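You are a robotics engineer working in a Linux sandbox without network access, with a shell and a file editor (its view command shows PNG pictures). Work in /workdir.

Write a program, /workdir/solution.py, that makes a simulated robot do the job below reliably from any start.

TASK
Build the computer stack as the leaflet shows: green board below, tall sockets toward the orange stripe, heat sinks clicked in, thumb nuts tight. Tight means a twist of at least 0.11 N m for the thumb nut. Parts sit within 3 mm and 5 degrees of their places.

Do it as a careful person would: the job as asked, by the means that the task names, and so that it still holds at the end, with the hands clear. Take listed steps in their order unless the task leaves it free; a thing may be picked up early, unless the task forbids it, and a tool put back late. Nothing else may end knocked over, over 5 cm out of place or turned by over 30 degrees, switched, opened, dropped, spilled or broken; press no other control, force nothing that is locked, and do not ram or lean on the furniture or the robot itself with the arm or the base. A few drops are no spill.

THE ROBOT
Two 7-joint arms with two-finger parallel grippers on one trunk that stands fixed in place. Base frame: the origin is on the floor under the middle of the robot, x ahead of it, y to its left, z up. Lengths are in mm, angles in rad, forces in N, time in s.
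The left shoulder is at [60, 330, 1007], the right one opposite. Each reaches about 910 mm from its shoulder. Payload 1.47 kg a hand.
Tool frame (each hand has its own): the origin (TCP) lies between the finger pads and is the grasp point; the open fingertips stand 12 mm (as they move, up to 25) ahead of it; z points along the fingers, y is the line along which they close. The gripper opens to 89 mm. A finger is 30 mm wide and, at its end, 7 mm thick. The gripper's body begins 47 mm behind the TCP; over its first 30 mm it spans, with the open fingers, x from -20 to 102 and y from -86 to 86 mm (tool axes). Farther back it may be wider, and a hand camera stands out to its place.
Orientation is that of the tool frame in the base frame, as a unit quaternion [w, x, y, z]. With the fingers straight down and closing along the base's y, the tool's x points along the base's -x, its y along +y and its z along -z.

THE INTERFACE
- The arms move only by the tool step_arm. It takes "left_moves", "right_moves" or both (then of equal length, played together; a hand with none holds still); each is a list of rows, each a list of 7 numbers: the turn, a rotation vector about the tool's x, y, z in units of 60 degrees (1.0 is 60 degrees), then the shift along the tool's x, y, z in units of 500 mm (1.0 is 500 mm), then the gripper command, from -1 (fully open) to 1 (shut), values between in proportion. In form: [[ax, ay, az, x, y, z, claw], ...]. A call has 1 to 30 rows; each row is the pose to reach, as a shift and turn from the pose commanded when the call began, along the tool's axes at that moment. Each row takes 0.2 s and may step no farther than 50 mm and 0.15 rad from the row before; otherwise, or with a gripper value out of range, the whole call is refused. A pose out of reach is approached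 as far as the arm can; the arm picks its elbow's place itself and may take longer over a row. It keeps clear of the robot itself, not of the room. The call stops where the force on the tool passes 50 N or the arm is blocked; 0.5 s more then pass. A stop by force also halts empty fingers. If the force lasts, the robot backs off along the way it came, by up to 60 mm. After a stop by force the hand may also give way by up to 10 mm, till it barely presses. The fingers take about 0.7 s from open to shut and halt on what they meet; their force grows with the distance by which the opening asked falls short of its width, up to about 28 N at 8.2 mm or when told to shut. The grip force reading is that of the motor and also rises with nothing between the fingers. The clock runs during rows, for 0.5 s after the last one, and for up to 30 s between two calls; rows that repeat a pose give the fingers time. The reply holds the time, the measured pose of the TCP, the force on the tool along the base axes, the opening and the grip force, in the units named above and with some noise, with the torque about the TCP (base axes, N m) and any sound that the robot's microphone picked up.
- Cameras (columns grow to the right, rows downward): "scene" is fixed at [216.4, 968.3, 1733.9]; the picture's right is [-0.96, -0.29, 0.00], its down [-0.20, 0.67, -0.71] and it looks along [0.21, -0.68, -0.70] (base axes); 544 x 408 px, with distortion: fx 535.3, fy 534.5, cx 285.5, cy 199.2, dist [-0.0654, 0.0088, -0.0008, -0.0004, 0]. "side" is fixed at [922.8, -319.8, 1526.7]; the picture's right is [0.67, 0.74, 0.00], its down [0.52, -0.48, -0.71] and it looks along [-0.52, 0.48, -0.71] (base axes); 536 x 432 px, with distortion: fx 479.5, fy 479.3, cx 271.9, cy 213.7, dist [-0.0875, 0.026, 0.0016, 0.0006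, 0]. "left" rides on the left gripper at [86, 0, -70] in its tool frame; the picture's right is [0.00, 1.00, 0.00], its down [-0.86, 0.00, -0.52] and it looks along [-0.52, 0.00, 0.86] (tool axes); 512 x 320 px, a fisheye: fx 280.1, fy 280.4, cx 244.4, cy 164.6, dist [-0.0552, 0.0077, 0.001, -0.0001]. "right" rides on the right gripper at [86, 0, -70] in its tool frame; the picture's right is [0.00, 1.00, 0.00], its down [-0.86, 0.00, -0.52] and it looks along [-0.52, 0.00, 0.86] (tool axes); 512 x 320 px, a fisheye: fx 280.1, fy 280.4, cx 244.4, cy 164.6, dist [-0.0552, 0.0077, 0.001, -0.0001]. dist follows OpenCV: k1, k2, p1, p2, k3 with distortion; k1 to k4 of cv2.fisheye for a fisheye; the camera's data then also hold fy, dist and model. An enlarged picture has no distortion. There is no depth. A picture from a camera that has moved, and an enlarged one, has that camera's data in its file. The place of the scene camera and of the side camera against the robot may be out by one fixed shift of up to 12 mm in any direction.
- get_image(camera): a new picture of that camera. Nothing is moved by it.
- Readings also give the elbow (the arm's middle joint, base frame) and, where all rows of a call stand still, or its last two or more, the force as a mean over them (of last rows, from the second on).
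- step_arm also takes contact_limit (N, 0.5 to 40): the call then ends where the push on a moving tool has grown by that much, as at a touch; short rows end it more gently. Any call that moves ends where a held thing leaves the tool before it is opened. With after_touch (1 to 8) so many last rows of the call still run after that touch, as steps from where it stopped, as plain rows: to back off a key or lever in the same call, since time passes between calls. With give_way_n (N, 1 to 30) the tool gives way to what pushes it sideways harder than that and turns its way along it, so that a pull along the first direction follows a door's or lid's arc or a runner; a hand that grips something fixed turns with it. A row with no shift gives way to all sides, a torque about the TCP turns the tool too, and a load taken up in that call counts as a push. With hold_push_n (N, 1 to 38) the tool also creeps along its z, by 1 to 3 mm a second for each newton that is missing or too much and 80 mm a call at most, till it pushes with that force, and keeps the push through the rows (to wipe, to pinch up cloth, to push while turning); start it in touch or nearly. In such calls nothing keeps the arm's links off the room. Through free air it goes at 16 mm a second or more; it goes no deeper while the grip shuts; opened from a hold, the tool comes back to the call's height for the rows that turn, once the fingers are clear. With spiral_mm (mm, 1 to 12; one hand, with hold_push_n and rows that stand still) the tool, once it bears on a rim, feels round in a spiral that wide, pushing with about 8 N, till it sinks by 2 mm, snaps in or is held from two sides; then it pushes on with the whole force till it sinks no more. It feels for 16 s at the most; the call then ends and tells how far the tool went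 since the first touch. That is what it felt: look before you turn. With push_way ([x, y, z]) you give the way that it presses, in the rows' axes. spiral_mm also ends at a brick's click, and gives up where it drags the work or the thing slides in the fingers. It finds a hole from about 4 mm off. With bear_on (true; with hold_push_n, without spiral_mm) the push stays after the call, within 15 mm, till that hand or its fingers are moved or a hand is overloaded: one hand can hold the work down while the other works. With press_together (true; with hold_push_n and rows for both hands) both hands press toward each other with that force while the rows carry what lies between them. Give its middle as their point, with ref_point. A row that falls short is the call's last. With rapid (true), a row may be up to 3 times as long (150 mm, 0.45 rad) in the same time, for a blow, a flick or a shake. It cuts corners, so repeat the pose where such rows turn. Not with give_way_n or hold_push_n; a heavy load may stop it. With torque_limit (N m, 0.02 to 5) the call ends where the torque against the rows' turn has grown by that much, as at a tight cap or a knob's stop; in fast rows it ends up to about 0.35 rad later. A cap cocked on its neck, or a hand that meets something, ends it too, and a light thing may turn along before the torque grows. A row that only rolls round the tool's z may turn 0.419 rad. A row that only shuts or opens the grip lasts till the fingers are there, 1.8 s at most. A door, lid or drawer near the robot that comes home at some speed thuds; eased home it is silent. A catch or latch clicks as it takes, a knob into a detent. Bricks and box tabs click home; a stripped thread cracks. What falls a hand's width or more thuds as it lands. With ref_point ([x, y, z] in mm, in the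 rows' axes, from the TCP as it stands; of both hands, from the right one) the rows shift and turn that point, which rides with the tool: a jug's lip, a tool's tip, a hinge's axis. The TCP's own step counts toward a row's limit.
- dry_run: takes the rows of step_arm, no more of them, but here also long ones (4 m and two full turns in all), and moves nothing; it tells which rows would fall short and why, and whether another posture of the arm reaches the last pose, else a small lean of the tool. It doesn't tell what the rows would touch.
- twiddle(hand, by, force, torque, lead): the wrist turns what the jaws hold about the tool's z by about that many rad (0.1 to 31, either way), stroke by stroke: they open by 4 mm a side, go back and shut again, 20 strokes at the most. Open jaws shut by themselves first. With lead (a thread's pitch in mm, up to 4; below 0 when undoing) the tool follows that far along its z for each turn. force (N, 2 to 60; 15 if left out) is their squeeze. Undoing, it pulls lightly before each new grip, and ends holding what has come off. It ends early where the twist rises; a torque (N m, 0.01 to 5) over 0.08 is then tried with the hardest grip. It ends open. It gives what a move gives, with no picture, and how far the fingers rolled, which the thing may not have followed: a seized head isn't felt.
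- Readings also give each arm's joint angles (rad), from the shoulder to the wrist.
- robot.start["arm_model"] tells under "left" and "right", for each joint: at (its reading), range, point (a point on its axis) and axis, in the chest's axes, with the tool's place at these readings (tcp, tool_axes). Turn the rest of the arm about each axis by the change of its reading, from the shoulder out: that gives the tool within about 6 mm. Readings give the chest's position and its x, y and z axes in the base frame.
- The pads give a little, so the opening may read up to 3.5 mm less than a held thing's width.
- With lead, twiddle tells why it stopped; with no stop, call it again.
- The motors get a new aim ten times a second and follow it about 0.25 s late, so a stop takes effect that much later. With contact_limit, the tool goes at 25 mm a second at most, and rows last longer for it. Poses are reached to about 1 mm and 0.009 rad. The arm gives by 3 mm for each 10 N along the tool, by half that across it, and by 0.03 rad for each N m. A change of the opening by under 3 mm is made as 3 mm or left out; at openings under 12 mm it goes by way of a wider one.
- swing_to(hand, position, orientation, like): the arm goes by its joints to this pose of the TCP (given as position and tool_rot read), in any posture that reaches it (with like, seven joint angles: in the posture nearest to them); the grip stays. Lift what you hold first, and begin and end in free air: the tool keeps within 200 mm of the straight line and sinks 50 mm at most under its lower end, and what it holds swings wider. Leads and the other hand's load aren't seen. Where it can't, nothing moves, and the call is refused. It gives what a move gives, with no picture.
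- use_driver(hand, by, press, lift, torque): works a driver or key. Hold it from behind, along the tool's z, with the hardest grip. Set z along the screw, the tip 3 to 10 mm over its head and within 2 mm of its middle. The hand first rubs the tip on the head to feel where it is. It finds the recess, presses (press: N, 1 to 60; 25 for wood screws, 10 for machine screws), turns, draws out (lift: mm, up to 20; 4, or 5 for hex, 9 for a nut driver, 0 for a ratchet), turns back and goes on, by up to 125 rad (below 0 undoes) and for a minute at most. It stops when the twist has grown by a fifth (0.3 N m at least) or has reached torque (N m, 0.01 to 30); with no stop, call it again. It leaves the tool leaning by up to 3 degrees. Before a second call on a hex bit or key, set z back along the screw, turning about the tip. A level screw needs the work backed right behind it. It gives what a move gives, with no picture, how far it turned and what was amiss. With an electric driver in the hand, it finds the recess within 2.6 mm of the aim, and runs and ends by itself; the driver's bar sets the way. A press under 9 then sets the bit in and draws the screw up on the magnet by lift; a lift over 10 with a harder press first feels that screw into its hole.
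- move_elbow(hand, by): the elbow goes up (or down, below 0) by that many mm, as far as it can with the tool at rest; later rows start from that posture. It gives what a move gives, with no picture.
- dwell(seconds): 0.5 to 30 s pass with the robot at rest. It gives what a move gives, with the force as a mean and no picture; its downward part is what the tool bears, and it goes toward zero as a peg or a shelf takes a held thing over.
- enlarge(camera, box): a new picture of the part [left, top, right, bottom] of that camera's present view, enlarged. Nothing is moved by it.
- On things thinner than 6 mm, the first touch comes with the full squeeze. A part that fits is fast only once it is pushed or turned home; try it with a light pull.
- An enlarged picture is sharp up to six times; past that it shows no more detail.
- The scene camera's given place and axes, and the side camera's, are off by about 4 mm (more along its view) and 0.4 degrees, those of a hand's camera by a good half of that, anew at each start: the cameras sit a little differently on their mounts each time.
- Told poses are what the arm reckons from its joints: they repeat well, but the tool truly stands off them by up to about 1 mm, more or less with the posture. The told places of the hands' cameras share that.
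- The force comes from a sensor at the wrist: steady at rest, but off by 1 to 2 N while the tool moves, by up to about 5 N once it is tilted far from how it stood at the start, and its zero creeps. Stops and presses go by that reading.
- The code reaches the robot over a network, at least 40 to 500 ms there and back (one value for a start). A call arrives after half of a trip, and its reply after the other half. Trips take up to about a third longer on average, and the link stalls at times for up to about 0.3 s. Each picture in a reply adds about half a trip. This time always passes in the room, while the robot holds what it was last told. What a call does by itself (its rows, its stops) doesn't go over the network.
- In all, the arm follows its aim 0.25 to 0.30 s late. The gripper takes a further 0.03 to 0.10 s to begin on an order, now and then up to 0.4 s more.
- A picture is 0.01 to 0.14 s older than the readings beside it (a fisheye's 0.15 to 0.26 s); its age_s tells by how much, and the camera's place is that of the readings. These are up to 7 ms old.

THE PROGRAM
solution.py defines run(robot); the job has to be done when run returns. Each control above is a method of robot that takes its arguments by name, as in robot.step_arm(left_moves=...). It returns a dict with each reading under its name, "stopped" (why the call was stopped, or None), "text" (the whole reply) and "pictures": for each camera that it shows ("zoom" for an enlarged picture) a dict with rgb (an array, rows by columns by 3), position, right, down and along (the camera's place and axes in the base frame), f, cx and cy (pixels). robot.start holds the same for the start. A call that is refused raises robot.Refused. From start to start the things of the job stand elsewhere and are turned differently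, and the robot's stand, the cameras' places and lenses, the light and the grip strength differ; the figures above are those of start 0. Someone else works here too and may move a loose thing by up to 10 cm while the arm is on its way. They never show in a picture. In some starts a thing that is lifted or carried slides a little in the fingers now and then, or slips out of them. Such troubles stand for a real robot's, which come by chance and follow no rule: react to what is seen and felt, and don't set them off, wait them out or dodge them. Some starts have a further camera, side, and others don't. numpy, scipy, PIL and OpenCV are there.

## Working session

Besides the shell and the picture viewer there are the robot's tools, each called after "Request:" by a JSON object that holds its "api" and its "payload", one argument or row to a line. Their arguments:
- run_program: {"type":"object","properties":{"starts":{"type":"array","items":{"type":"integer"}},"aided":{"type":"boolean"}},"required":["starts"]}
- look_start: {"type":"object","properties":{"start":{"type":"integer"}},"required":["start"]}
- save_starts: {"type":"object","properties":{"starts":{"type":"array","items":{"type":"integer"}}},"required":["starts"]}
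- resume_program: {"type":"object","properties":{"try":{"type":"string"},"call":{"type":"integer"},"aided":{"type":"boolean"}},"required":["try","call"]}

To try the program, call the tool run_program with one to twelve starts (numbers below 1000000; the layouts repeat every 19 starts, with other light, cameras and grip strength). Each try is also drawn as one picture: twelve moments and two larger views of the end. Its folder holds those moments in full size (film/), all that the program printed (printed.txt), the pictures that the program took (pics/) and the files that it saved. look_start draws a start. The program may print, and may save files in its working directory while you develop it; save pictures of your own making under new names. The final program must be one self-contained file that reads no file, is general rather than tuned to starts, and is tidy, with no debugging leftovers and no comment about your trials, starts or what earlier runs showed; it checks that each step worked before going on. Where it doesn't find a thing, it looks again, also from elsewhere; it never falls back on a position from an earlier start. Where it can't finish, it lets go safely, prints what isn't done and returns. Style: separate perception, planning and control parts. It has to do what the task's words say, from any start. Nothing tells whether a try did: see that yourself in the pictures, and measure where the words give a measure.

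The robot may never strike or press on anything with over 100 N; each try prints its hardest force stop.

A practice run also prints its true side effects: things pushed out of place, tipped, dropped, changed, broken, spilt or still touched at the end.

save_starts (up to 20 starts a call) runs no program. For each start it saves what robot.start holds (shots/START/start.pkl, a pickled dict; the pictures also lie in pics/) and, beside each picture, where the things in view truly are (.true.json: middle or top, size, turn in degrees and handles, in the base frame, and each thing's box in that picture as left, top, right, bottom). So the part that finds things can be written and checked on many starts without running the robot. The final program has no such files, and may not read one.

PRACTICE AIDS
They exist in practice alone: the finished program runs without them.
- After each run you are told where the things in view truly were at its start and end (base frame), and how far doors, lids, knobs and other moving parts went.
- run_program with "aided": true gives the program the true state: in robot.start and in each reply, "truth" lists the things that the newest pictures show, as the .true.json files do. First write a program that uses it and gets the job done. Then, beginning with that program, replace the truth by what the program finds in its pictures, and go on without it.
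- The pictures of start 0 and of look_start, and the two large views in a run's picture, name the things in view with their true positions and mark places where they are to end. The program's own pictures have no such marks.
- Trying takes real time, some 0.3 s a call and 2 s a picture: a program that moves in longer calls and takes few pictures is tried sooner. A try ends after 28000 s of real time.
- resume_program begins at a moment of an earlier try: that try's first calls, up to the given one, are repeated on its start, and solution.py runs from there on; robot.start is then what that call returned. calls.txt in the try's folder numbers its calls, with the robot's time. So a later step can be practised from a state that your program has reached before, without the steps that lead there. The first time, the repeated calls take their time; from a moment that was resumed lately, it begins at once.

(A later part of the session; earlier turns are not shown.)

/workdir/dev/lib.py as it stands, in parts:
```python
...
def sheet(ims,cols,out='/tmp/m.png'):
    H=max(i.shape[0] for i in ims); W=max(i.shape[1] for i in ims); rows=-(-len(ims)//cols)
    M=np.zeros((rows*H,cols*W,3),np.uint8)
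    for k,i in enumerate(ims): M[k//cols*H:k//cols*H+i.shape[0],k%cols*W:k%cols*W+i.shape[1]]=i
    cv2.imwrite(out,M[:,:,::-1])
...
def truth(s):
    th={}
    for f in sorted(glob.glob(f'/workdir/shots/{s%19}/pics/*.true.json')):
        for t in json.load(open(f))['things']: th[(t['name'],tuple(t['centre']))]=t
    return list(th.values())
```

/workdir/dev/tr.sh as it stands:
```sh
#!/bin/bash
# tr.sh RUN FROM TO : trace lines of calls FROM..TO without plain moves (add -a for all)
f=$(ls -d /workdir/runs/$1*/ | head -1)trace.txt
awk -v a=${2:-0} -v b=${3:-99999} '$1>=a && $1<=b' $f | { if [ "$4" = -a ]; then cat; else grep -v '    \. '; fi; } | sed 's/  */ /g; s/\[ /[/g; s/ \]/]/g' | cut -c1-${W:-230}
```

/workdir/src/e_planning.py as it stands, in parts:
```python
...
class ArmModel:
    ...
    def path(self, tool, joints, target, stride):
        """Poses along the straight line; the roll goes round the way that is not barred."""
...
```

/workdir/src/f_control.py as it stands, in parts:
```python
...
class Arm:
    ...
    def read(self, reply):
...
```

Request:
{"api": "run_program", "payload": {
  "starts": [43,44,45,46,48,49,51,52]
}}

```text
start 43: the program ran to its end; ended at 244 s after 171 calls; force stops 0; side effects: none; picture: runs/020_start43/film.png
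truly, at the start (base frame, mm): stack base middle [427.0, 32.0, 772.0], turned 26.0 degrees; green circuit board middle [346.0, 215.0, 765.0], turned -107.0 degrees; purple circuit board middle [441.0, 186.0, 765.0], turned -107.0 degrees; brass sleeve middle [348.0, -99.0, 763.0], turned -80.0 degrees; brass sleeve middle [392.0, -91.0, 763.0], turned -80.0 degrees; brass sleeve middle [435.0, -83.0, 763.0], turned -80.0 degrees; brass sleeve middle [478.0, -76.0, 763.0], turned -80.0 degrees; heat sink middle [293.0, 32.0, 748.0], turned 20.0 degrees; heat sink middle [544.0, 77.0, 748.0], turned 142.0 degrees; thumb nut middle [356.0, -144.0, 760.0], turned 100.0 degrees; thumb nut middle [400.0, -136.0, 760.0], turned 100.0 degrees; thumb nut middle [443.0, -129.0, 760.0], turned 100.0 degrees; thumb nut middle [486.0, -121.0, 760.0], turned 100.0 degrees; board rest middle [394.0, 201.0, 748.0], turned -107.0 degrees; peg holder middle [417.0, -110.0, 748.0], turned -80.0 degrees; stack leaflet middle [730.0, 93.0, 873.0], turned -77.0 degrees
truly, at the end (base frame, mm): stack base middle [427.0, 32.0, 772.0], turned 26.0 degrees; green circuit board middle [420.0, 16.0, 777.0], turned 9.0 degrees; purple circuit board middle [441.0, 186.0, 765.0], turned -107.0 degrees; brass sleeve middle [348.0, -99.0, 763.0], turned -80.0 degrees; brass sleeve middle [392.0, -91.0, 763.0], turned -80.0 degrees; brass sleeve middle [435.0, -83.0, 763.0], turned -80.0 degrees; brass sleeve middle [478.0, -76.0, 763.0], turned -80.0 degrees; heat sink middle [293.0, 32.0, 748.0], turned 20.0 degrees; heat sink middle [544.0, 77.0, 748.0], turned 142.0 degrees; thumb nut middle [356.0, -144.0, 760.0], turned 100.0 degrees; thumb nut middle [400.0, -136.0, 760.0], turned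 100.0 degrees; thumb nut middle [443.0, -129.0, 760.0], turned 100.0 degrees; thumb nut middle [486.0, -121.0, 760.0], turned 100.0 degrees; folded orange t-shirt middle [345.0, 395.0, 771.0], turned -89.0 degrees; folded orange t-shirt middle [355.0, 399.0, 750.0], turned -91.0 degrees; orange t-shirt middle [327.0, 686.0, 766.0], its own corners (two of the hem, then the upper outer ends) [[310.0, 694.0, 741.0], [344.0, 636.0, 741.0], [366.0, 599.0, 745.0], [261.0, 759.0, 741.0]], the middle of its top edge [328.0, 571.0, 741.0], 24% lying open
green board: stopped in row 18 (left hand): the held thing left the tool; the commanded pose is now the measured one
green board: no green board can be brought to its seat
green board: no green board can be brought to its seat
Stopped: green board failed 3 times. Not done: green board, lower heat sink, sleeve 1, sleeve 2, sleeve 3, sleeve 4, purple board, upper heat sink, thumb nut 1, thumb nut 2, thumb nut 3, thumb nut 4.
t 244.4 calls 171

start 44: the program ran to its end; ended at 1267 s after 530 calls; force stops 0; side effects: none; picture: runs/020_start44/film.png
truly, at the start (base frame, mm): stack base middle [327.0, 29.0, 772.0], turned -158.0 degrees; green circuit board middle [350.0, 220.0, 765.0], turned -90.0 degrees; purple circuit board middle [450.0, 221.0, 765.0], turned -90.0 degrees; brass sleeve middle [467.0, 41.0, 763.0], turned -111.0 degrees; brass sleeve middle [508.0, 26.0, 763.0], turned -111.0 degrees; brass sleeve middle [549.0, 10.0, 763.0], turned -111.0 degrees; brass sleeve middle [590.0, -6.0, 763.0], turned -111.0 degrees; heat sink middle [473.0, -128.0, 748.0], turned 68.0 degrees; heat sink middle [541.0, 215.0, 748.0], turned 65.0 degrees; thumb nut middle [450.0, -1.0,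 760.0], turned 69.0 degrees; thumb nut middle [492.0, -17.0, 760.0], turned 69.0 degrees; thumb nut middle [533.0, -33.0, 760.0], turned 69.0 degrees; thumb nut middle [574.0, -49.0, 760.0], turned 69.0 degrees; board rest middle [400.0, 221.0, 748.0], turned -90.0 degrees; stack leaflet middle [732.0, 101.0, 873.0], turned -91.0 degrees; peg holder middle [520.0, -4.0, 748.0], turned -111.0 degrees
truly, at the end (base frame, mm): stack base middle [328.0, 32.0, 772.0], turned -158.0 degrees; green circuit board middle [329.0, 32.0, 770.0], turned -158.0 degrees; purple circuit board middle [328.0, 32.0, 801.0], turned -158.0 degrees; brass sleeve middle [355.0, 69.0, 779.0], turned -110.0 degrees; brass sleeve middle [373.0, 25.0, 779.0], turned -108.0 degrees; brass sleeve middle [301.0, -4.0, 779.0], turned -149.0 degrees; brass sleeve middle [283.0, 40.0, 779.0], turned -120.0 degrees; heat sink middle [329.0, 32.0, 773.0], turned 112.0 degrees; heat sink middle [329.0, 32.0, 805.0], turned 22.0 degrees; thumb nut middle [355.0, 69.0, 807.0], turned 91.0 degrees; thumb nut middle [301.0, -5.0, 807.0], turned 81.0 degrees; thumb nut middle [283.0, 40.0, 807.0], turned 21.0 degrees; thumb nut middle [373.0, 25.0, 807.0], turned 72.0 degrees; folded orange t-shirt middle [395.0, 395.0, 771.0], turned -89.0 degrees; folded orange t-shirt middle [405.0, 400.0, 750.0], turned -91.0 degrees; orange t-shirt middle [377.0, 686.0, 766.0], its own corners (two of the hem, then the upper outer ends) [[360.0, 694.0, 741.0], [394.0, 636.0, 741.0], [416.0, 599.0, 745.0], [311.0, 759.0, 741.0]], the middle of its top edge [378.0, 571.0, 741.0], 24% lying open
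sleeve 2: the sleeve 2 is not on its seat
t 1266.8 calls 530

start 45: the program ran to its end; ended at 1265 s after 511 calls; force stops 0; side effects: none; picture: runs/020_start45/film.png
truly, at the start (base frame, mm): stack base middle [433.0, 99.0, 772.0], turned -40.0 degrees; green circuit board middle [347.0, 244.0, 765.0], turned -83.0 degrees; purple circuit board middle [446.0, 256.0, 765.0], turned -83.0 degrees; brass sleeve middle [302.0, -39.0, 763.0], turned -80.0 degrees; brass sleeve middle [345.0, -31.0, 763.0], turned -80.0 degrees; brass sleeve middle [388.0, -24.0, 763.0], turned -80.0 degrees; brass sleeve middle [431.0, -16.0, 763.0], turned -80.0 degrees; heat sink middle [514.0, -62.0, 748.0], turned -16.0 degrees; heat sink middle [541.0, 255.0, 748.0], turned 51.0 degrees; thumb nut middle [310.0, -85.0, 760.0], turned 100.0 degrees; thumb nut middle [353.0, -77.0, 760.0], turned 100.0 degrees; thumb nut middle [396.0, -69.0, 760.0], turned 100.0 degrees; thumb nut middle [440.0, -61.0, 760.0], turned 100.0 degrees; peg holder middle [371.0, -50.0, 748.0], turned -80.0 degrees; board rest middle [397.0, 251.0, 748.0], turned -83.0 degrees; folded orange t-shirt middle [345.0, 445.0, 771.0], turned -89.0 degrees
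truly, at the end (base frame, mm): stack base middle [432.0, 98.0, 772.0], turned -42.0 degrees; green circuit board middle [434.0, 98.0, 770.0], turned -42.0 degrees; purple circuit board middle [434.0, 98.0, 801.0], turned -42.0 degrees; brass sleeve middle [477.0, 90.0, 779.0], turned -64.0 degrees; brass sleeve middle [420.0, 142.0, 779.0], turned -67.0 degrees; brass sleeve middle [387.0, 106.0, 779.0], turned -63.0 degrees; brass sleeve middle [445.0, 54.0, 779.0], turned -63.0 degrees; heat sink middle [433.0, 98.0, 805.0], turned -42.0 degrees; heat sink middle [433.0, 98.0, 773.0], turned 48.0 degrees; thumb nut middle [445.0, 54.0, 807.0], turned 106.0 degrees; thumb nut middle [420.0, 142.0, 807.0], turned 68.0 degrees; thumb nut middle [387.0, 106.0, 807.0], turned 94.0 degrees; thumb nut middle [478.0, 90.0, 807.0], turned 136.0 degrees; folded orange t-shirt middle [345.0, 445.0, 771.0], turned -89.0 degrees; folded orange t-shirt middle [355.0, 449.0, 750.0], turned -91.0 degrees; board rest middle [397.0, 251.0, 748.0], turned -83.0 degrees
t 1264.6 calls 511

start 46: the program ran to its end; ended at 1447 s after 557 calls; force stops 0; side effects: none; picture: runs/020_start46/film.png
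truly, at the start (base frame, mm): stack base middle [335.0, 100.0, 772.0], turned 111.0 degrees; green circuit board middle [308.0, 254.0, 765.0], turned -96.0 degrees; purple circuit board middle [407.0, 243.0, 765.0], turned -96.0 degrees; brass sleeve middle [298.0, -55.0, 763.0], turned -83.0 degrees; brass sleeve middle [341.0, -50.0, 763.0], turned -83.0 degrees; brass sleeve middle [385.0, -44.0, 763.0], turned -83.0 degrees; brass sleeve middle [429.0, -39.0, 763.0], turned -83.0 degrees; heat sink middle [531.0, 155.0, 748.0], turned -33.0 degrees; heat sink middle [513.0, -17.0, 748.0], turned -72.0 degrees; thumb nut middle [303.0, -100.0, 760.0], turned 97.0 degrees; thumb nut middle [347.0, -95.0, 760.0], turned 97.0 degrees; thumb nut middle [390.0, -90.0, 760.0], turned 97.0 degrees; thumb nut middle [434.0, -85.0, 760.0], turned 97.0 degrees; board rest middle [358.0, 249.0, 748.0], turned -96.0 degrees; peg holder middle [366.0, -70.0, 748.0], turned -83.0 degrees; stack leaflet middle [728.0, 149.0, 873.0], turned -94.0 degrees
truly, at the end (base frame, mm): stack base middle [335.0, 101.0, 772.0], turned 111.0 degrees; green circuit board middle [336.0, 101.0, 770.0], turned 111.0 degrees; purple circuit board middle [335.0, 101.0, 801.0], turned 111.0 degrees; brass sleeve middle [299.0, 129.0, 779.0], turned -63.0 degrees; brass sleeve middle [327.0, 56.0, 779.0], turned -62.0 degrees; brass sleeve middle [371.0, 73.0, 779.0], turned -61.0 degrees; brass sleeve middle [344.0, 146.0, 779.0], turned -62.0 degrees; heat sink middle [336.0, 101.0, 773.0], turned -69.0 degrees; heat sink middle [336.0, 101.0, 805.0], turned -69.0 degrees; thumb nut middle [326.0, 56.0, 807.0], turned 96.0 degrees; thumb nut middle [344.0, 146.0, 807.0], turned 109.0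 degrees; thumb nut middle [371.0, 73.0, 807.0], turned 58.0 degrees; thumb nut middle [299.0, 129.0, 807.0], turned 108.0 degrees; folded orange t-shirt middle [345.0, 445.0, 771.0], turned -89.0 degrees; folded orange t-shirt middle [355.0, 449.0, 750.0], turned -91.0 degrees; board rest middle [358.0, 249.0, 748.0], turned -96.0 degrees
lower heat sink: the heat sink is not where it was
t 1446.6 calls 557

start 48: the program ran to its end; ended at 1225 s after 510 calls; force stops 0; side effects: none; picture: runs/020_start48/film.png
truly, at the start (base frame, mm): stack base middle [535.0, 43.0, 772.0], turned -128.0 degrees; green circuit board middle [586.0, 186.0, 765.0], turned -126.0 degrees; purple circuit board middle [667.0, 127.0, 765.0], turned -126.0 degrees; brass sleeve middle [392.0, 33.0, 763.0], turned -132.0 degrees; brass sleeve middle [424.0, 3.0, 763.0], turned -132.0 degrees; brass sleeve middle [456.0, -27.0, 763.0], turned -132.0 degrees; brass sleeve middle [489.0, -56.0, 763.0], turned -132.0 degrees; heat sink middle [516.0, -133.0, 748.0], turned 42.0 degrees; heat sink middle [569.0, -81.0, 748.0], turned -160.0 degrees; thumb nut middle [360.0, -1.0, 760.0], turned 48.0 degrees; thumb nut middle [393.0, -31.0, 760.0], turned 48.0 degrees; thumb nut middle [425.0, -61.0, 760.0], turned 48.0 degrees; thumb nut middle [458.0, -90.0, 760.0], turned 48.0 degrees; peg holder middle [425.0, -29.0, 748.0], turned -132.0 degrees; board rest middle [627.0, 157.0, 748.0], turned -126.0 degrees; stack leaflet middle [776.0, -80.0, 873.0], turned -135.0 degrees
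truly, at the end (base frame, mm): stack base middle [534.0, 42.0, 772.0], turned -128.0 degrees; green circuit board middle [534.0, 41.0, 770.0], turned -128.0 degrees; purple circuit board middle [534.0, 42.0, 801.0], turned -127.0 degrees; brass sleeve middle [491.0, 26.0, 779.0], turned -142.0 degrees; brass sleeve middle [529.0, -4.0, 779.0], turned -142.0 degrees; brass sleeve middle [539.0, 87.0, 778.0], turned -109.0 degrees; brass sleeve middle [577.0, 58.0, 779.0], turned -108.0 degrees; heat sink middle [534.0, 41.0, 773.0], turned 52.0 degrees; heat sink middle [535.0, 42.0, 805.0], turned -127.0 degrees; thumb nut middle [539.0, 88.0, 807.0], turned -61.0 degrees; thumb nut middle [577.0, 58.0, 807.0], turned 70.0 degrees; thumb nut middle [529.0, -4.0, 807.0], turned 54.0 degrees; thumb nut middle [491.0, 26.0, 807.0], turned 53.0 degrees
t 1225.0 calls 510

start 49: the program ran to its end; ended at 1483 s after 565 calls; force stops 1, the hardest at 50 N; side effects: none; picture: runs/020_start49/film.png
truly, at the start (base frame, mm): stack base middle [387.0, 100.0, 772.0], turned 88.0 degrees; green circuit board middle [296.0, 252.0, 765.0], turned -92.0 degrees; purple circuit board middle [396.0, 249.0, 765.0], turned -92.0 degrees; brass sleeve middle [348.0, -57.0, 763.0], turned -87.0 degrees; brass sleeve middle [392.0, -55.0, 763.0], turned -87.0 degrees; brass sleeve middle [436.0, -52.0, 763.0], turned -87.0 degrees; brass sleeve middle [480.0, -50.0, 763.0], turned -87.0 degrees; heat sink middle [497.0, 89.0, 748.0], turned 177.0 degrees; heat sink middle [553.0, -9.0, 748.0], turned 74.0 degrees; thumb nut middle [351.0, -103.0, 760.0], turned 93.0 degrees; thumb nut middle [395.0, -101.0, 760.0], turned 93.0 degrees; thumb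 nut middle [439.0, -98.0, 760.0], turned 93.0 degrees; thumb nut middle [483.0, -95.0, 760.0], turned 93.0 degrees; peg holder middle [415.0, -76.0, 748.0], turned -87.0 degrees; board rest middle [346.0, 251.0, 748.0], turned -92.0 degrees; stack leaflet middle [746.0, 114.0, 873.0], turned -89.0 degrees
truly, at the end (base frame, mm): stack base middle [387.0, 101.0, 772.0], turned 86.0 degrees; green circuit board middle [388.0, 101.0, 770.0], turned 86.0 degrees; purple circuit board middle [388.0, 101.0, 801.0], turned 86.0 degrees; brass sleeve middle [366.0, 142.0, 778.0], turned -59.0 degrees; brass sleeve middle [414.0, 138.0, 779.0], turned -58.0 degrees; brass sleeve middle [409.0, 61.0, 779.0], turned -91.0 degrees; brass sleeve middle [360.0, 64.0, 779.0], turned -91.0 degrees; heat sink middle [388.0, 101.0, 773.0], turned 176.0 degrees; heat sink middle [388.0, 101.0, 805.0], turned 86.0 degrees; thumb nut middle [408.0, 61.0, 807.0], turned 96.0 degrees; thumb nut middle [413.0, 139.0, 807.0], turned 107.0 degrees; thumb nut middle [361.0, 64.0, 807.0], turned 59.0 degrees; thumb nut middle [366.0, 142.0, 807.0], turned -156.0 degrees; folded orange t-shirt middle [395.0, 445.0, 771.0], turned -89.0 degrees; folded orange t-shirt middle [405.0, 450.0, 750.0], turned -91.0 degrees; board rest middle [346.0, 251.0, 748.0], turned -92.0 degrees
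t 1482.6 calls 565

start 51: the program ran to its end; ended at 443 s after 333 calls; force stops 0; side effects: none; picture: runs/020_start51/film.png
truly, at the start (base frame, mm): stack base middle [430.0, 59.0, 772.0], turned -134.0 degrees; green circuit board middle [409.0, 210.0, 765.0], turned -96.0 degrees; purple circuit board middle [509.0, 200.0, 765.0], turned -96.0 degrees; brass sleeve middle [401.0, -64.0, 763.0], turned -93.0 degrees; brass sleeve middle [445.0, -66.0, 763.0], turned -93.0 degrees; brass sleeve middle [489.0, -68.0, 763.0], turned -93.0 degrees; brass sleeve middle [533.0, -70.0, 763.0], turned -93.0 degrees; heat sink middle [613.0, 102.0, 748.0], turned 37.0 degrees; heat sink middle [626.0, -160.0, 748.0], turned 65.0 degrees; thumb nut middle [399.0, -110.0, 760.0], turned 87.0 degrees; thumb nut middle [443.0, -112.0, 760.0], turned 87.0 degrees; thumb nut middle [487.0, -114.0, 760.0], turned 87.0 degrees; thumb nut middle [531.0, -116.0, 760.0], turned 87.0 degrees; board rest middle [459.0, 205.0, 748.0], turned -96.0 degrees; peg holder middle [466.0, -90.0, 748.0], turned -93.0 degrees; folded orange t-shirt middle [445.0, 395.0, 771.0], turned -89.0 degrees
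truly, at the end (base frame, mm): stack base middle [430.0, 59.0, 772.0], turned -134.0 degrees; green circuit board middle [430.0, 58.0, 770.0], turned -134.0 degrees; purple circuit board middle [430.0, 58.0, 802.0], turned -134.0 degrees; brass sleeve middle [420.0, 14.0, 779.0], turned -69.0 degrees; brass sleeve middle [475.0, 70.0, 779.0], turned -63.0 degrees; brass sleeve middle [440.0, 104.0, 779.0], turned -83.0 degrees; brass sleeve middle [386.0, 47.0, 779.0], turned -111.0 degrees; heat sink middle [430.0, 58.0, 773.0], turned 46.0 degrees; heat sink middle [626.0, -160.0, 748.0], turned 65.0 degrees; thumb nut middle [400.0, -109.0, 760.0], turned 87.0 degrees; thumb nut middle [443.0, -111.0, 760.0], turned 87.0 degrees; thumb nut middle [487.0, -113.0, 760.0], turned 87.0 degrees; thumb nut middle [531.0, -115.0, 760.0], turned 87.0 degrees; folded orange t-shirt middle [445.0, 395.0, 771.0], turned -89.0 degrees; folded orange t-shirt middle [455.0, 400.0, 750.0], turned -91.0 degrees; orange t-shirt middle [427.0, 686.0, 766.0], its own corners (two of the hem, then the upper outer ends) [[410.0, 694.0, 741.0], [444.0, 636.0, 741.0], [466.0, 599.0, 745.0], [361.0, 759.0, 741.0]], the middle of its top edge [428.0, 571.0, 741.0], 24% lying open
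green board: the green board is not on its seat
purple board: the purple board is not on its seat
purple board: the stack cannot be made out
purple board: the stack cannot be made out
Stopped: purple board failed 3 times. Not done: purple board, upper heat sink, thumb nut 1, thumb nut 2, thumb nut 3, thumb nut 4.
t 442.6 calls 333

start 52: the program ran to its end; ended at 1195 s after 505 calls; force stops 0; side effects: none; picture: runs/020_start52/film.png
truly, at the start (base frame, mm): stack base middle [374.0, 101.0, 772.0], turned 35.0 degrees; green circuit board middle [338.0, 245.0, 765.0], turned -81.0 degrees; purple circuit board middle [437.0, 261.0, 765.0], turned -81.0 degrees; brass sleeve middle [313.0, -26.0, 763.0], turned -99.0 degrees; brass sleeve middle [356.0, -32.0, 763.0], turned -99.0 degrees; brass sleeve middle [400.0, -39.0, 763.0], turned -99.0 degrees; brass sleeve middle [443.0, -45.0, 763.0], turned -99.0 degrees; heat sink middle [513.0, 42.0, 748.0], turned 101.0 degrees; heat sink middle [570.0, 75.0, 748.0], turned -162.0 degrees; thumb nut middle [306.0, -71.0, 760.0], turned 81.0 degrees; thumb nut middle [349.0, -78.0, 760.0], turned 81.0 degrees; thumb nut middle [393.0, -84.0, 760.0], turned 81.0 degrees; thumb nut middle [436.0, -91.0, 760.0], turned 81.0 degrees; board rest middle [387.0, 254.0, 748.0], turned -81.0 degrees; peg holder middle [374.0, -58.0, 748.0], turned -99.0 degrees; folded orange t-shirt middle [395.0, 445.0, 771.0], turned -89.0 degrees
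truly, at the end (base frame, mm): stack base middle [373.0, 103.0, 772.0], turned 35.0 degrees; green circuit board middle [374.0, 103.0, 770.0], turned 35.0 degrees; purple circuit board middle [374.0, 103.0, 801.0], turned 35.0 degrees; brass sleeve middle [391.0, 145.0, 779.0], turned -62.0 degrees; brass sleeve middle [355.0, 62.0, 779.0], turned -94.0 degrees; brass sleeve middle [328.0, 100.0, 779.0], turned -93.0 degrees; brass sleeve middle [419.0, 105.0, 779.0], turned -93.0 degrees; heat sink middle [374.0, 102.0, 773.0], turned 125.0 degrees; heat sink middle [374.0, 103.0, 805.0], turned -145.0 degrees; thumb nut middle [328.0, 100.0, 807.0], turned 90.0 degrees; thumb nut middle [419.0, 106.0, 807.0], turned 108.0 degrees; thumb nut middle [355.0, 61.0, 807.0], turned -41.0 degrees; thumb nut middle [392.0, 145.0, 807.0], turned 81.0 degrees; folded orange t-shirt middle [395.0, 445.0, 771.0], turned -89.0 degrees; folded orange t-shirt middle [405.0, 450.0, 750.0], turned -91.0 degrees; board rest middle [387.0, 254.0, 748.0], turned -81.0 degrees
t 1194.7 calls 505
```

```bash
cd /workdir; W=200 dev/tr.sh 020_start43 45 90 -a | grep -v 'match \(SLEEVE\|NUT\|HOLDER\|REST\|SINK\)' | sed -n '/bring green/,$p' | head -48; ls runs/020_start43/film runs/020_start43/pics/*.png | xargs -n1 basename | tr '\n' ' ' | cut -c1-1100
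```

```text
 74 111.2 > bring green board
 74 111.2 > fitting green board 
 74 111.2 < fitting L cost 0.7 tip (0, 0, -3) at [344.59 214.44 775.74][179.88 -0.03 -106.52] -> [427.07 32.4 780.74][180. 0. 26.64]
 74 111.2 > take 
 75 114.8 . l step 2 [601. 29.8 1060.8] F [0.2 0. 0.1] Tz 0.0 w 70.3 q7 0.6 
 76 118.5 . l step 15 [344.2 214.7 864.2] F [0.4 -0.2 0.1] Tz 0.0 w 70.3 q7 -1.5 
 77 119.8 . l step 3 [344.3 214.6 820.6] F [0.4 0. 0.5] Tz 0.0 w 70.3 q7 -1.5 
 78 119.8 match BOARD 0.90 [345.52 214.61 758.38][-0.1 -0.27 -106.51] d [0.97 0.17 0.66] 0.1s
 78 119.8 fit_pose BOARD 0.88 [345.64 215.04 757.73][-0.02 0.02 -106.5] d [-0.04 -0.05 0.01] 0.0s
 79 121.3 . l step 2 [345.4 214.9 820.8] F [0.1 -0.2 0.2] Tz -0.01 w 70.3 q7 -1.5 
 80 123.9 l step 5 {'contact_limit': 5} [345.6 215.4 775.6] F [0.3 -0.2 0.2] Tz 0.0 w 70.3 q7 -1.5 
 81 125.4 . l step 3 [345.5 215.7 776.1] F [0.1 -0.1 1.2] Tz 0.0 w 58.1 q7 -1.5 
 82 125.4 fit_pose BOARD 0.78 [345.51 215.43 757.75][0.04 -0.05 -105.97] d [-0.13 0.39 0.02] 0.0s
 83 127.4 . l step 5 [345.8 215.7 791.4] F [0.4 -0.1 -0.1] Tz -0.01 w 58.1 q7 -1.5 
 83 127.4 > insert green board 
 84 128.9 . l step 4 [345.4 215.6 867.2] F [0.6 0. -0.3] Tz -0.01 w 58.1 q7 -1.5 
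 85 133.3 l step 18 [427.3 31.5 865.7] F [0.2 0.2 1.] Tz 0.0 w 0.0 q7 1.2 stopped in row 18 (left hand): the held thing left the tool 
 85 133.3 !! insert stopped in row 18 (left hand): the held thing left the tool; the commanded pose is now the measured one
 85 133.3 !! bring stopped in row 18 (left hand): the held thing left the tool; the commanded pose is now the measured one
 85 133.3 > take_stock 
 85 133.3 > free_hand
 86 134.6 . l step 2 [427.4 31.3 865.8] F [0.4 0.1 0.7] Tz 0.0 w 9.9 q7 1.2 
 87 136.1 . l step 4 [427.2 31.9 910.9] F [0.2 0.5 0.3] Tz 0.0 w 9.9 q7 1.2 
 88 137.2 . l step 2 [427.3 31.7 941.] F [0.4 -0.2 0.4] Tz 0.0 w 9.9 q7 1.2 
 89 139.1 . l step 2 [427.2 31.6 940.8] F [0.3 -0.1 0.5] Tz 0.0 w 88.5 q7 1.2 
 89 139.1 > overlook green board
 90 141.8 . l step 10 [426.8 32.7 890.3] F [0.6 -0.3 0.6] Tz 0.0 w 88.5 q7 0.1 
000_left.png 000_right.png 000_scene.png 000_side.png 010_left.png 011_zoom.png 015_left.png 019_left.png 025_zoom.png 035_zoom.png 039_zoom.png 042_zoom.png 046_zoom.png 051_zoom.png 054_zoom.png 061_left.png 062_zoom.png 063_zoom.png 064_zoom.png 066_zoom.png 067_zoom.png 068_zoom.png 069_zoom.png 070_zoom.png 071_zoom.png 072_zoom.png 073_zoom.png 074_zoom.png 075_zoom.png 076_zoom.png 077_zoom.png 083_left.png 084_zoom.png 085_zoom.png 089_left.png 090_zoom.png 092_zoom.png 097_zoom.png 102_zoom.png 113_zoom.png 114_zoom.png 119_left.png 120_zoom.png 121_zoom.png 122_zoom.png 123_zoom.png 124_zoom.png 125_zoom.png 126_zoom.png 127_zoom.png 128_zoom.png 129_zoom.png 130_zoom.png 131_zoom.png 132_zoom.png 137_left.png 139_left.png 144_left.png 147_left.png 151_left.png 155_left.png 163_zoom.png 164_zoom.png 167_left.png 168_zoom.png 169_zoom.png 170_zoom.png 171_zoom.png 172_zoom.png 173_zoom.png 174_zoom.png 175_zoom.png 176_zoom.png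 177_zoom.png 178_zoom.png 179_zoom.png 180_zoom.png 184_left.png 186_left.png 188_left.png 192_left.png 194_left.png 198_left.png film: 00_0s.png 01_
```

```bash
cd /workdir && python3 - <<'EOF'
exec(open('/workdir/dev/lib.py').read())
d='/workdir/runs/020_start43/pics/'
ims=[cv2.imread(d+n+'.png')[:,:,::-1] for n in('102_zoom','113_zoom')]
sheet(ims,2)
EOF
```

```text
(no output)
```

View /tmp/m.png

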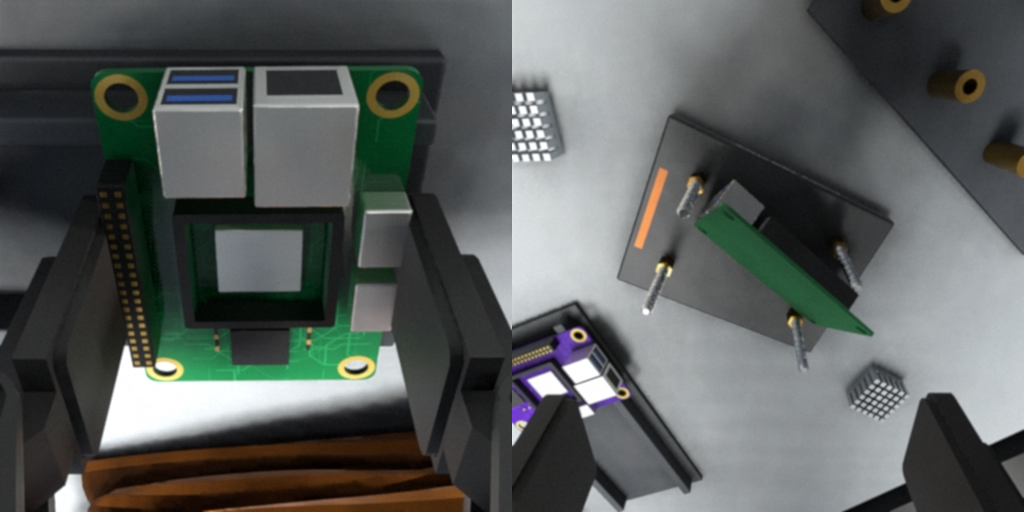

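```bash
cd /workdir && f(){ n=$(grep -m${3:-1} "$2" runs/020_start$1/trace.txt | tail -1 | awk '{print $1}'); echo "== $1 @ $n"; W=${5:-150} dev/tr.sh 020_start$1 $((n-${4:-3})) $n $6 | awk '/fit_pose (BOARD|SLEEVE)/{c++; if(c>4)next} 1' | tail -${7:-9}; }; f 51 '!! secure' 1 6 150 "" 12; f 51 '!! overlook' 1 22 120 "" 10; f 44 '!! secure' 1 5 150 "" 12; f 46 '!! take' 1 1; grep -n 'passed\|50' runs/020_start49/trace.txt | grep -i 'stopped' | grep -v TOUCH | cut -c1-260 | head
```

```text
== 51 @ 99
 96 130.4 fit_pose BOARD 0.90 [429.88 57.91 762.55][0.2 0.26 -133.56] d [0.03 -0.08 0.01] 0.0s
 96 130.4 < check_load [0.14 0.49 18.04][179.86 -0.03 -0.18]
 96 130.4 load in goal [0.21 0.56 -0.17][0.2 0.26 0.15]
 96 130.4 > secure green board
 98 133.2 > seen_height green board
 99 133.2 fit_pose BOARD 0.63 [429.85 58.3 762.03][-0.75 0.55 -132.97] d [0.23 -0.15 -0.69] 0.0s
 99 133.2 fit_pose BOARD 0.46 [429.83 58.27 765.11][-1.99 1.63 -133.31] d [0.21 -0.19 -0.11] 0.0s
 99 133.2 fit_pose BOARD 0.43 [429.75 58.37 767.4][-1.12 -0.18 -133.21] d [0.13 -0.08 -0.32] 0.0s
 99 133.2 < seen_height inf
 99 133.2 !! secure the green board is not on its seat
 99 133.2 > take_stock 
 99 133.2 > free_hand
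== 51 @ 310
 299 375.5 match STACK 0.43 [429.57 58.51 741.25][-0.01 -0.04 -133.35] d [0.12 -0.07 0.53] 0.5s
 299 375.5 > refind_stack
 303 381.0 match STACK 0.54 [431.11 59.14 742.9][0.04 -0.03 -133.51] d [-26.84 -34.66 2.18] 4.5s
 306 390.8 match STACK 0.43 [430.54 57.71 741.29][0.02 0.02 -133.56] d [-0.31 -0.16 0.57] 0.5s
 306 390.8 > refind_stack
 310 396.3 match STACK 0.53 [431.03 58.62 742.35][0.06 -0.03 -133.42] d [-25.77 -35.14 1.63] 4.4s
 310 396.3 !! overlook the stack cannot be made out
 310 396.3 !! take_stock the stack cannot be made out
 310 396.3 > take_stock 
 310 396.3 > free_hand
== 44 @ 196
 192 268.6 l step 13 {'contact_limit': 6} [373.2 21.1 806.9] F [-1.8 2.1 1.8] Tz -0.01 w 10.5 q7 0.2 stopped in row 13 (left hand): TOUCH 
 192 268.6 > check_load 
 193 268.6 fit_pose SLEEVE 0.78 [372.56 21.85 764.13][0.71 -0.11 -8.37] d [-0.16 0.08 0.] 0.0s
 193 268.6 < check_load [-0.28 0.2 42.78][179.79 0.63 -30.28]
 193 268.6 load in goal [-1.29 0.57 -0.39][0.71 -0.11 -0.41]
 193 268.6 > secure sleeve 2
 195 271.7 > seen_height sleeve 2
 196 271.7 fit_pose SLEEVE 0.95 [373.86 21.21 766.63][1.01 -0.13 -157.96] d [0.09 0.11 2.1] 0.0s
 196 271.7 < seen_height 2.1
 196 271.7 !! secure the sleeve 2 is not on its seat
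 196 271.7 > take_stock 
 196 271.7 > free_hand
== 46 @ 103
 103 183.6 match SINK 0.01 [541.65 152.79 740.12][-0.07 -0.33 59.83] d [10.72 -2.19 -0.7] 0.2s
 103 183.6 !! take the heat sink is not where it was
 103 183.6 !! bring the heat sink is not where it was
 103 183.6 > take_stock 
 103 183.6 > free_hand
453: 319  519.0     l step 8 {'hold_push_n': 28, 'push_way': [0.0, -0.0, 1.0]} [389.6  97.4 837.6] F [-0.9 -1.3  2.6] Tz -0.04 w 0.0 q7 -1.0 stopped in row 3 (left hand): the force on the tool passed its limit at 50 N (the readings are from after the stop) {'h
```

```bash
cd /workdir && W=200 dev/tr.sh 020_start49 314 322 -a; W=130 dev/tr.sh 020_start46 96 135 | grep -v 'match \(SLEEVE\|NUT\|HOLDER\|REST\|BOARD\)' | tail -22; W=400 dev/tr.sh 020_start46 0 135 | grep '< survey' | sed 's/thumb nut[^;]*;//g; s/sleeve[^;]*;//g'; python3 - <<'EOF'
exec(open('/workdir/dev/lib.py').read())
print([ (t['name'],t['centre']) for t in truth(46) if 'sink' in t['name']])
d='/workdir/runs/020_start51/pics/'
fs=sorted(glob.glob(d+'*zoom.png')); print([os.path.basename(f)[:3] for f in fs][28:44],[os.path.basename(f)[:3] for f in fs][-16:])
EOF
```

```text
 314 510.1 fit_pose SINK 0.98 [387.41 98.7 798.97][0.51 0.26 87.76] d [0.06 0.02 1.15] 0.0s
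 314 510.1 < seen_height 1.1
 314 510.1 > click upper heat sink
 315 512.0 . l step 2 [386.7 98.3 858.2] F [0.3 -0.6 0.8] Tz -0.02 w 38.1 q7 -0.8 
 316 513.9 . l step 3 [386.7 98.3 858.3] F [0.3 -0.6 0.8] Tz -0.02 w 0.0 q7 -0.8 
 317 515.6 . l step 4 [387.2 98.6 845.1] F [0.1 -0.5 0.9] Tz -0.02 w 0.0 q7 -0.9 
 318 517.6 l step 5 {'contact_limit': 4} [387.9 98.6 838.6] F [0.4 -0.4 0.9] Tz -0.02 w 0.0 q7 -0.9 stopped in row 5 (left hand): TOUCH 
 319 519.0 l step 8 {'hold_push_n': 28, 'push_way': [0.0, -0.0, 1.0]} [389.6 97.4 837.6] F [-0.9 -1.3 2.6] Tz -0.04 w 0.0 q7 -1.0 stopped in row 3 (left hand): the force on the tool passed its limit a
 320 520.9 l step 5 [389.7 97.9 867.4] F [0.2 -0.6 0.7] Tz -0.02 w 0.0 q7 -0.8 {'stops so far': '1, the hardest at 50 N'}
 321 522.6 l step 2 [389.5 97.8 867.2] F [0.2 -0.5 0.6] Tz -0.02 w 38.1 q7 -0.8 {'stops so far': '1, the hardest at 50 N'}
 322 524.0 l step 2 [387.5 98.6 884.1] F [0. -0.5 0.6] Tz -0.02 w 38.1 q7 -0.7 {'stops so far': '1, the hardest at 50 N'}
 322 524.0 > seen_height upper heat sink
 97 174.4 < fitting L cost 1.5 tip (0, 0, 8) at [530.93 154.99 773.22][179.99 -0.01 -32.87] -> [334.72 100.38 798.52][-180. 0. -68
 97 174.4 > take 
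 103 183.6 match SINK 0.01 [541.65 152.79 740.12][-0.07 -0.33 59.83] d [10.72 -2.19 -0.7] 0.2s
 103 183.6 !! take the heat sink is not where it was
 103 183.6 !! bring the heat sink is not where it was
 103 183.6 > take_stock 
 103 183.6 > free_hand
 107 190.7 > overlook lower heat sink
 109 193.0 match STACK 0.80 [334.97 99.98 740.65][0.01 -0. 111.4] d [0.25 -0.4 -0.17] 0.2s
 109 193.0 fit_pose BASE 0.90 [334.8 100.39 740.82][-0.07 -0.04 111.3] d [-0.23 0.46 0.] 0.0s
 109 193.0 > seen_height lower heat sink
 110 193.0 fit_pose SINK 0.29 [334.8 100.39 764.7][-0.23 -0.13 111.08] d [0. 0. -1.42] 0.0s
 110 193.0 fit_pose SINK 0.35 [334.81 100.4 769.65][0.24 0.17 111.04] d [0.01 0.01 1.03] 0.0s
 110 193.0 < seen_height inf
 110 193.0 > survey 
 124 199.0 match SINK 0.80 [513.83 -17.2 740.82][0.01 0.01 18.07] d [-1.51 0.22 0.] 0.1s
 125 199.0 match SINK 0.83 [562.31 247.13 740.82][-0. 0.01 55.79] d [2.51 1.82 -0.] 0.2s
 131 220.2 < survey purple board/0 [407. 244. 758.]; board rest/0 [358. 249. 741.]; peg holder/0 [369. -70. 741.]; thumb nut/0 [43
 131 220.2 > bring lower heat sink
 131 220.2 > fitting lower heat sink 
 131 220.2 < fitting L cost 1.5 tip (0, 0, 8) at [562.31 247.14 773.22][179.99 -0. -34.21] -> [334.8 100.39 798.52][180. 0. -68.7]
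 131 220.2 > take 
 71 127.1 < survey green board/0 [308. 254. 758.]; purple board/0 [407. 243. 758.]; peg holder/0 [366. -70. 741.];        heat sink/0 [514. -17. 741.]; heat sink/0 [531. 155. 741.]; sleeve/0 [298. -56. 749
 131 220.2 < survey purple board/0 [407. 244. 758.]; board rest/0 [358. 249. 741.]; peg holder/0 [369. -70. 741.];        heat sink/0 [514. -17. 741.]; heat sink/0 [562. 247. 741.]; sleeve/0 [298. -55. 749
[('heat sink', [531.0, 155.0, 748.0]), ('heat sink', [513.0, -17.0, 748.0])]
['099', '106', '107', '116', '119', '126', '127', '128', '134', '143', '151', '152', '153', '159', '162', '172'] ['291', '294', '301', '307', '313', '314', '327', '330', '338', '342', '345', '350', '358', '364', '368', '371']
```

```bash
cd /workdir && python3 - <<'EOF'
exec(open('/workdir/dev/lib.py').read())
d='/workdir/runs/020_start51/pics/'
ims=[cv2.resize(cv2.imread(d+n+'_zoom.png')[:,:,::-1],None,fx=.75,fy=.75,interpolation=cv2.INTER_AREA) for n in('119','327','330')]
sheet(ims,3)
EOF
W=140 dev/tr.sh 020_start51 268 285 | grep -v '  \. ' | awk '/fit_pose (BOARD|SLEEVE)/{c++; if(c>4)next} 1' | head -14
grep -h '< check_load\|> take\|> insert' runs/020_start*/trace.txt | sed 's/  */ /g; s/\[ /[/g' | awk '/> insert/{n=0; name=$5" "$6} /check_load/{n++; if(n==1) print name, $0}' | awk '{print}' | cut -c1-100 | grep -c . ; grep -h 'match \(BOARD\|SLEEVE\|NUT\|SINK\)' -B1 runs/020_start*/trace.txt | grep -A1 'fit_pose' | grep -c match
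```

```text
 270 339.1 fit_pose BOARD 0.95 [508.91 199.64 757.71][0.05 0.02 -95.53] d [0.15 0.03 -0.] 0.0s
 271 340.8 > insert purple board 
 275 346.1 > check_load 
 276 346.1 fit_pose BOARD 0.93 [428.85 58.15 825.51][-0.05 -0.03 -133.36] d [0.02 0.06 -0.] 0.0s
 276 346.1 < check_load [-0.05 0.29 18.29][179.91 0.13 0.03]
 277 346.1 match STACK 0.64 [429.56 58.72 740.33][-0.08 -0.05 -133.22] d [-0.01 0.46 -0.39] 0.7s
 277 346.1 fit_pose BASE 0.81 [429.45 58.59 740.72][-0.02 0.04 -133.41] d [0.01 0.04 -0.] 0.0s
 279 349.4 l step 3 {'contact_limit': 6} [430. 58.3 826.5] F [-0.1 0. -0.6] Tz 0.0 w 58.0 q7 -1.6 
79
7
```

View /tmp/m.png

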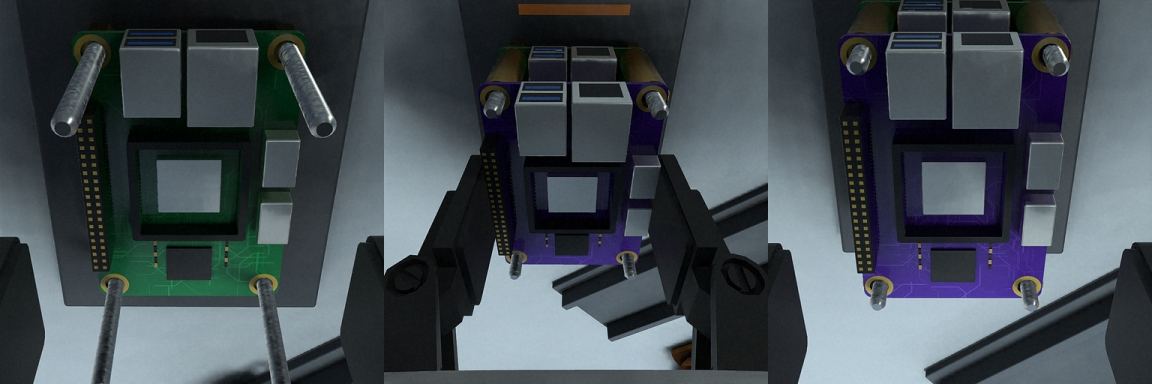

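```bash
cd /workdir && for d in runs/020_start*; do awk -v d=${d#runs/020_} '/> insert/{name=$5" "$6" "$7; n=0} /> check_load/{n++; buf=""; f=1; m=0; next} f&&/match/{m=1} f{buf=buf"\n   "$0} /< check_load|!! check_load/{f=0; if(m) print d,name,n,buf}' $d/trace.txt; done | sed 's/  */ /g; s/\[ /[/g' | cut -c1-130 | head -50
```

```text
start44 green board 1 
 87 126.4 fit_pose BOARD 0.74 [327.08 30.87 825.67][-0.06 -0.18 -157.83] d [-0.06 0.23 0.01] 0.0s
 87 126.4 match BOARD 0.88 [326.28 30.47 826.49][0.09 -0.4 -157.83] d [-0.86 -0.17 0.83] 0.2s
 87 126.4 < check_load [1.07 0.62 17.91][-179.91 0.4 -0.27]
start44 purple board 1 
 283 386.4 fit_pose BOARD 0.57 [327.27 29.9 826.44][0.47 0.28 -157.42] d [0.21 0.69 -0.01] 0.1s
 283 386.4 match BOARD 0.87 [327.25 29.97 825.24][-0.08 2.06 -157.57] d [0.19 0.76 -1.21] 0.4s
 283 386.4 < check_load [0.3 -0.11 19.66][-179.97 -2.62 179.83]
start44 upper heat sink 1 
 312 424.4 fit_pose SINK 0.97 [328.78 30.59 821.52][0.12 0.09 22.26] d [0.52 0.81 -0. ] 0.0s
 312 424.4 match SINK 0.98 [328.57 30.49 821.25][0.14 0.11 22.24] d [0.3 0.71 -0.27] 0.1s
 312 424.4 < check_load [-0.47 -0.09 32.05][-179.89 0.01 0.02]
start44 thumb nut 4 2 
 502 1085.1 fit_pose NUT 0.73 [283.65 35.91 800.33][1.14 0.98 -6.08] d [-1.15 1.09 0. ] 0.0s
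 502 1085.1 match NUT 0.99 [283.47 36.19 801.89][3.19 4.09 -5.97] d [-1.33 1.37 1.56] 0.0s
 502 1085.1 < check_load [-2.31 -0.1 40.93][-177.45 -3.87 -29.73]
start45 thumb nut 1 1 
 337 471.8 fit_pose NUT 0.92 [478.16 92.62 825.32][0.86 -1.5 19.94] d [0.29 1. 0. ] 0.0s
 337 471.8 match NUT 0.90 [478.61 92.61 825.83][0.86 -1.69 25.66] d [0.74 0.99 0.5 ] 0.1s
 337 471.8 < check_load [0.56 -1.13 42.48][-178.93 1.55 -35.87]
start46 green board 1 
 88 158.6 fit_pose BOARD 0.87 [334.57 102.27 825.12][-0.14 -0.14 111.09] d [-0.4 0.93 0.01] 0.0s
 88 158.6 match BOARD 0.87 [334.66 102.01 825.43][-0.13 0.07 111.1 ] d [-0.3 0.67 0.32] 0.2s
 88 158.6 < check_load [-0.31 0.16 17.86][179.93 0.02 179.93]
start49 thumb nut 3 1 
 468 1051.4 fit_pose NUT 0.97 [360.79 62.29 825.82][0.57 1.28 -3.96] d [-0.96 0.2 -0. ] 0.0s
 468 1051.4 match NUT 0.97 [360.72 62.38 825.72][0.56 1.55 -3.97] d [-1.03 0.29 -0.1 ] 0.0s
 468 1051.4 < check_load [0.52 0.33 43.08][-179.92 -1.37 -90.15]
```

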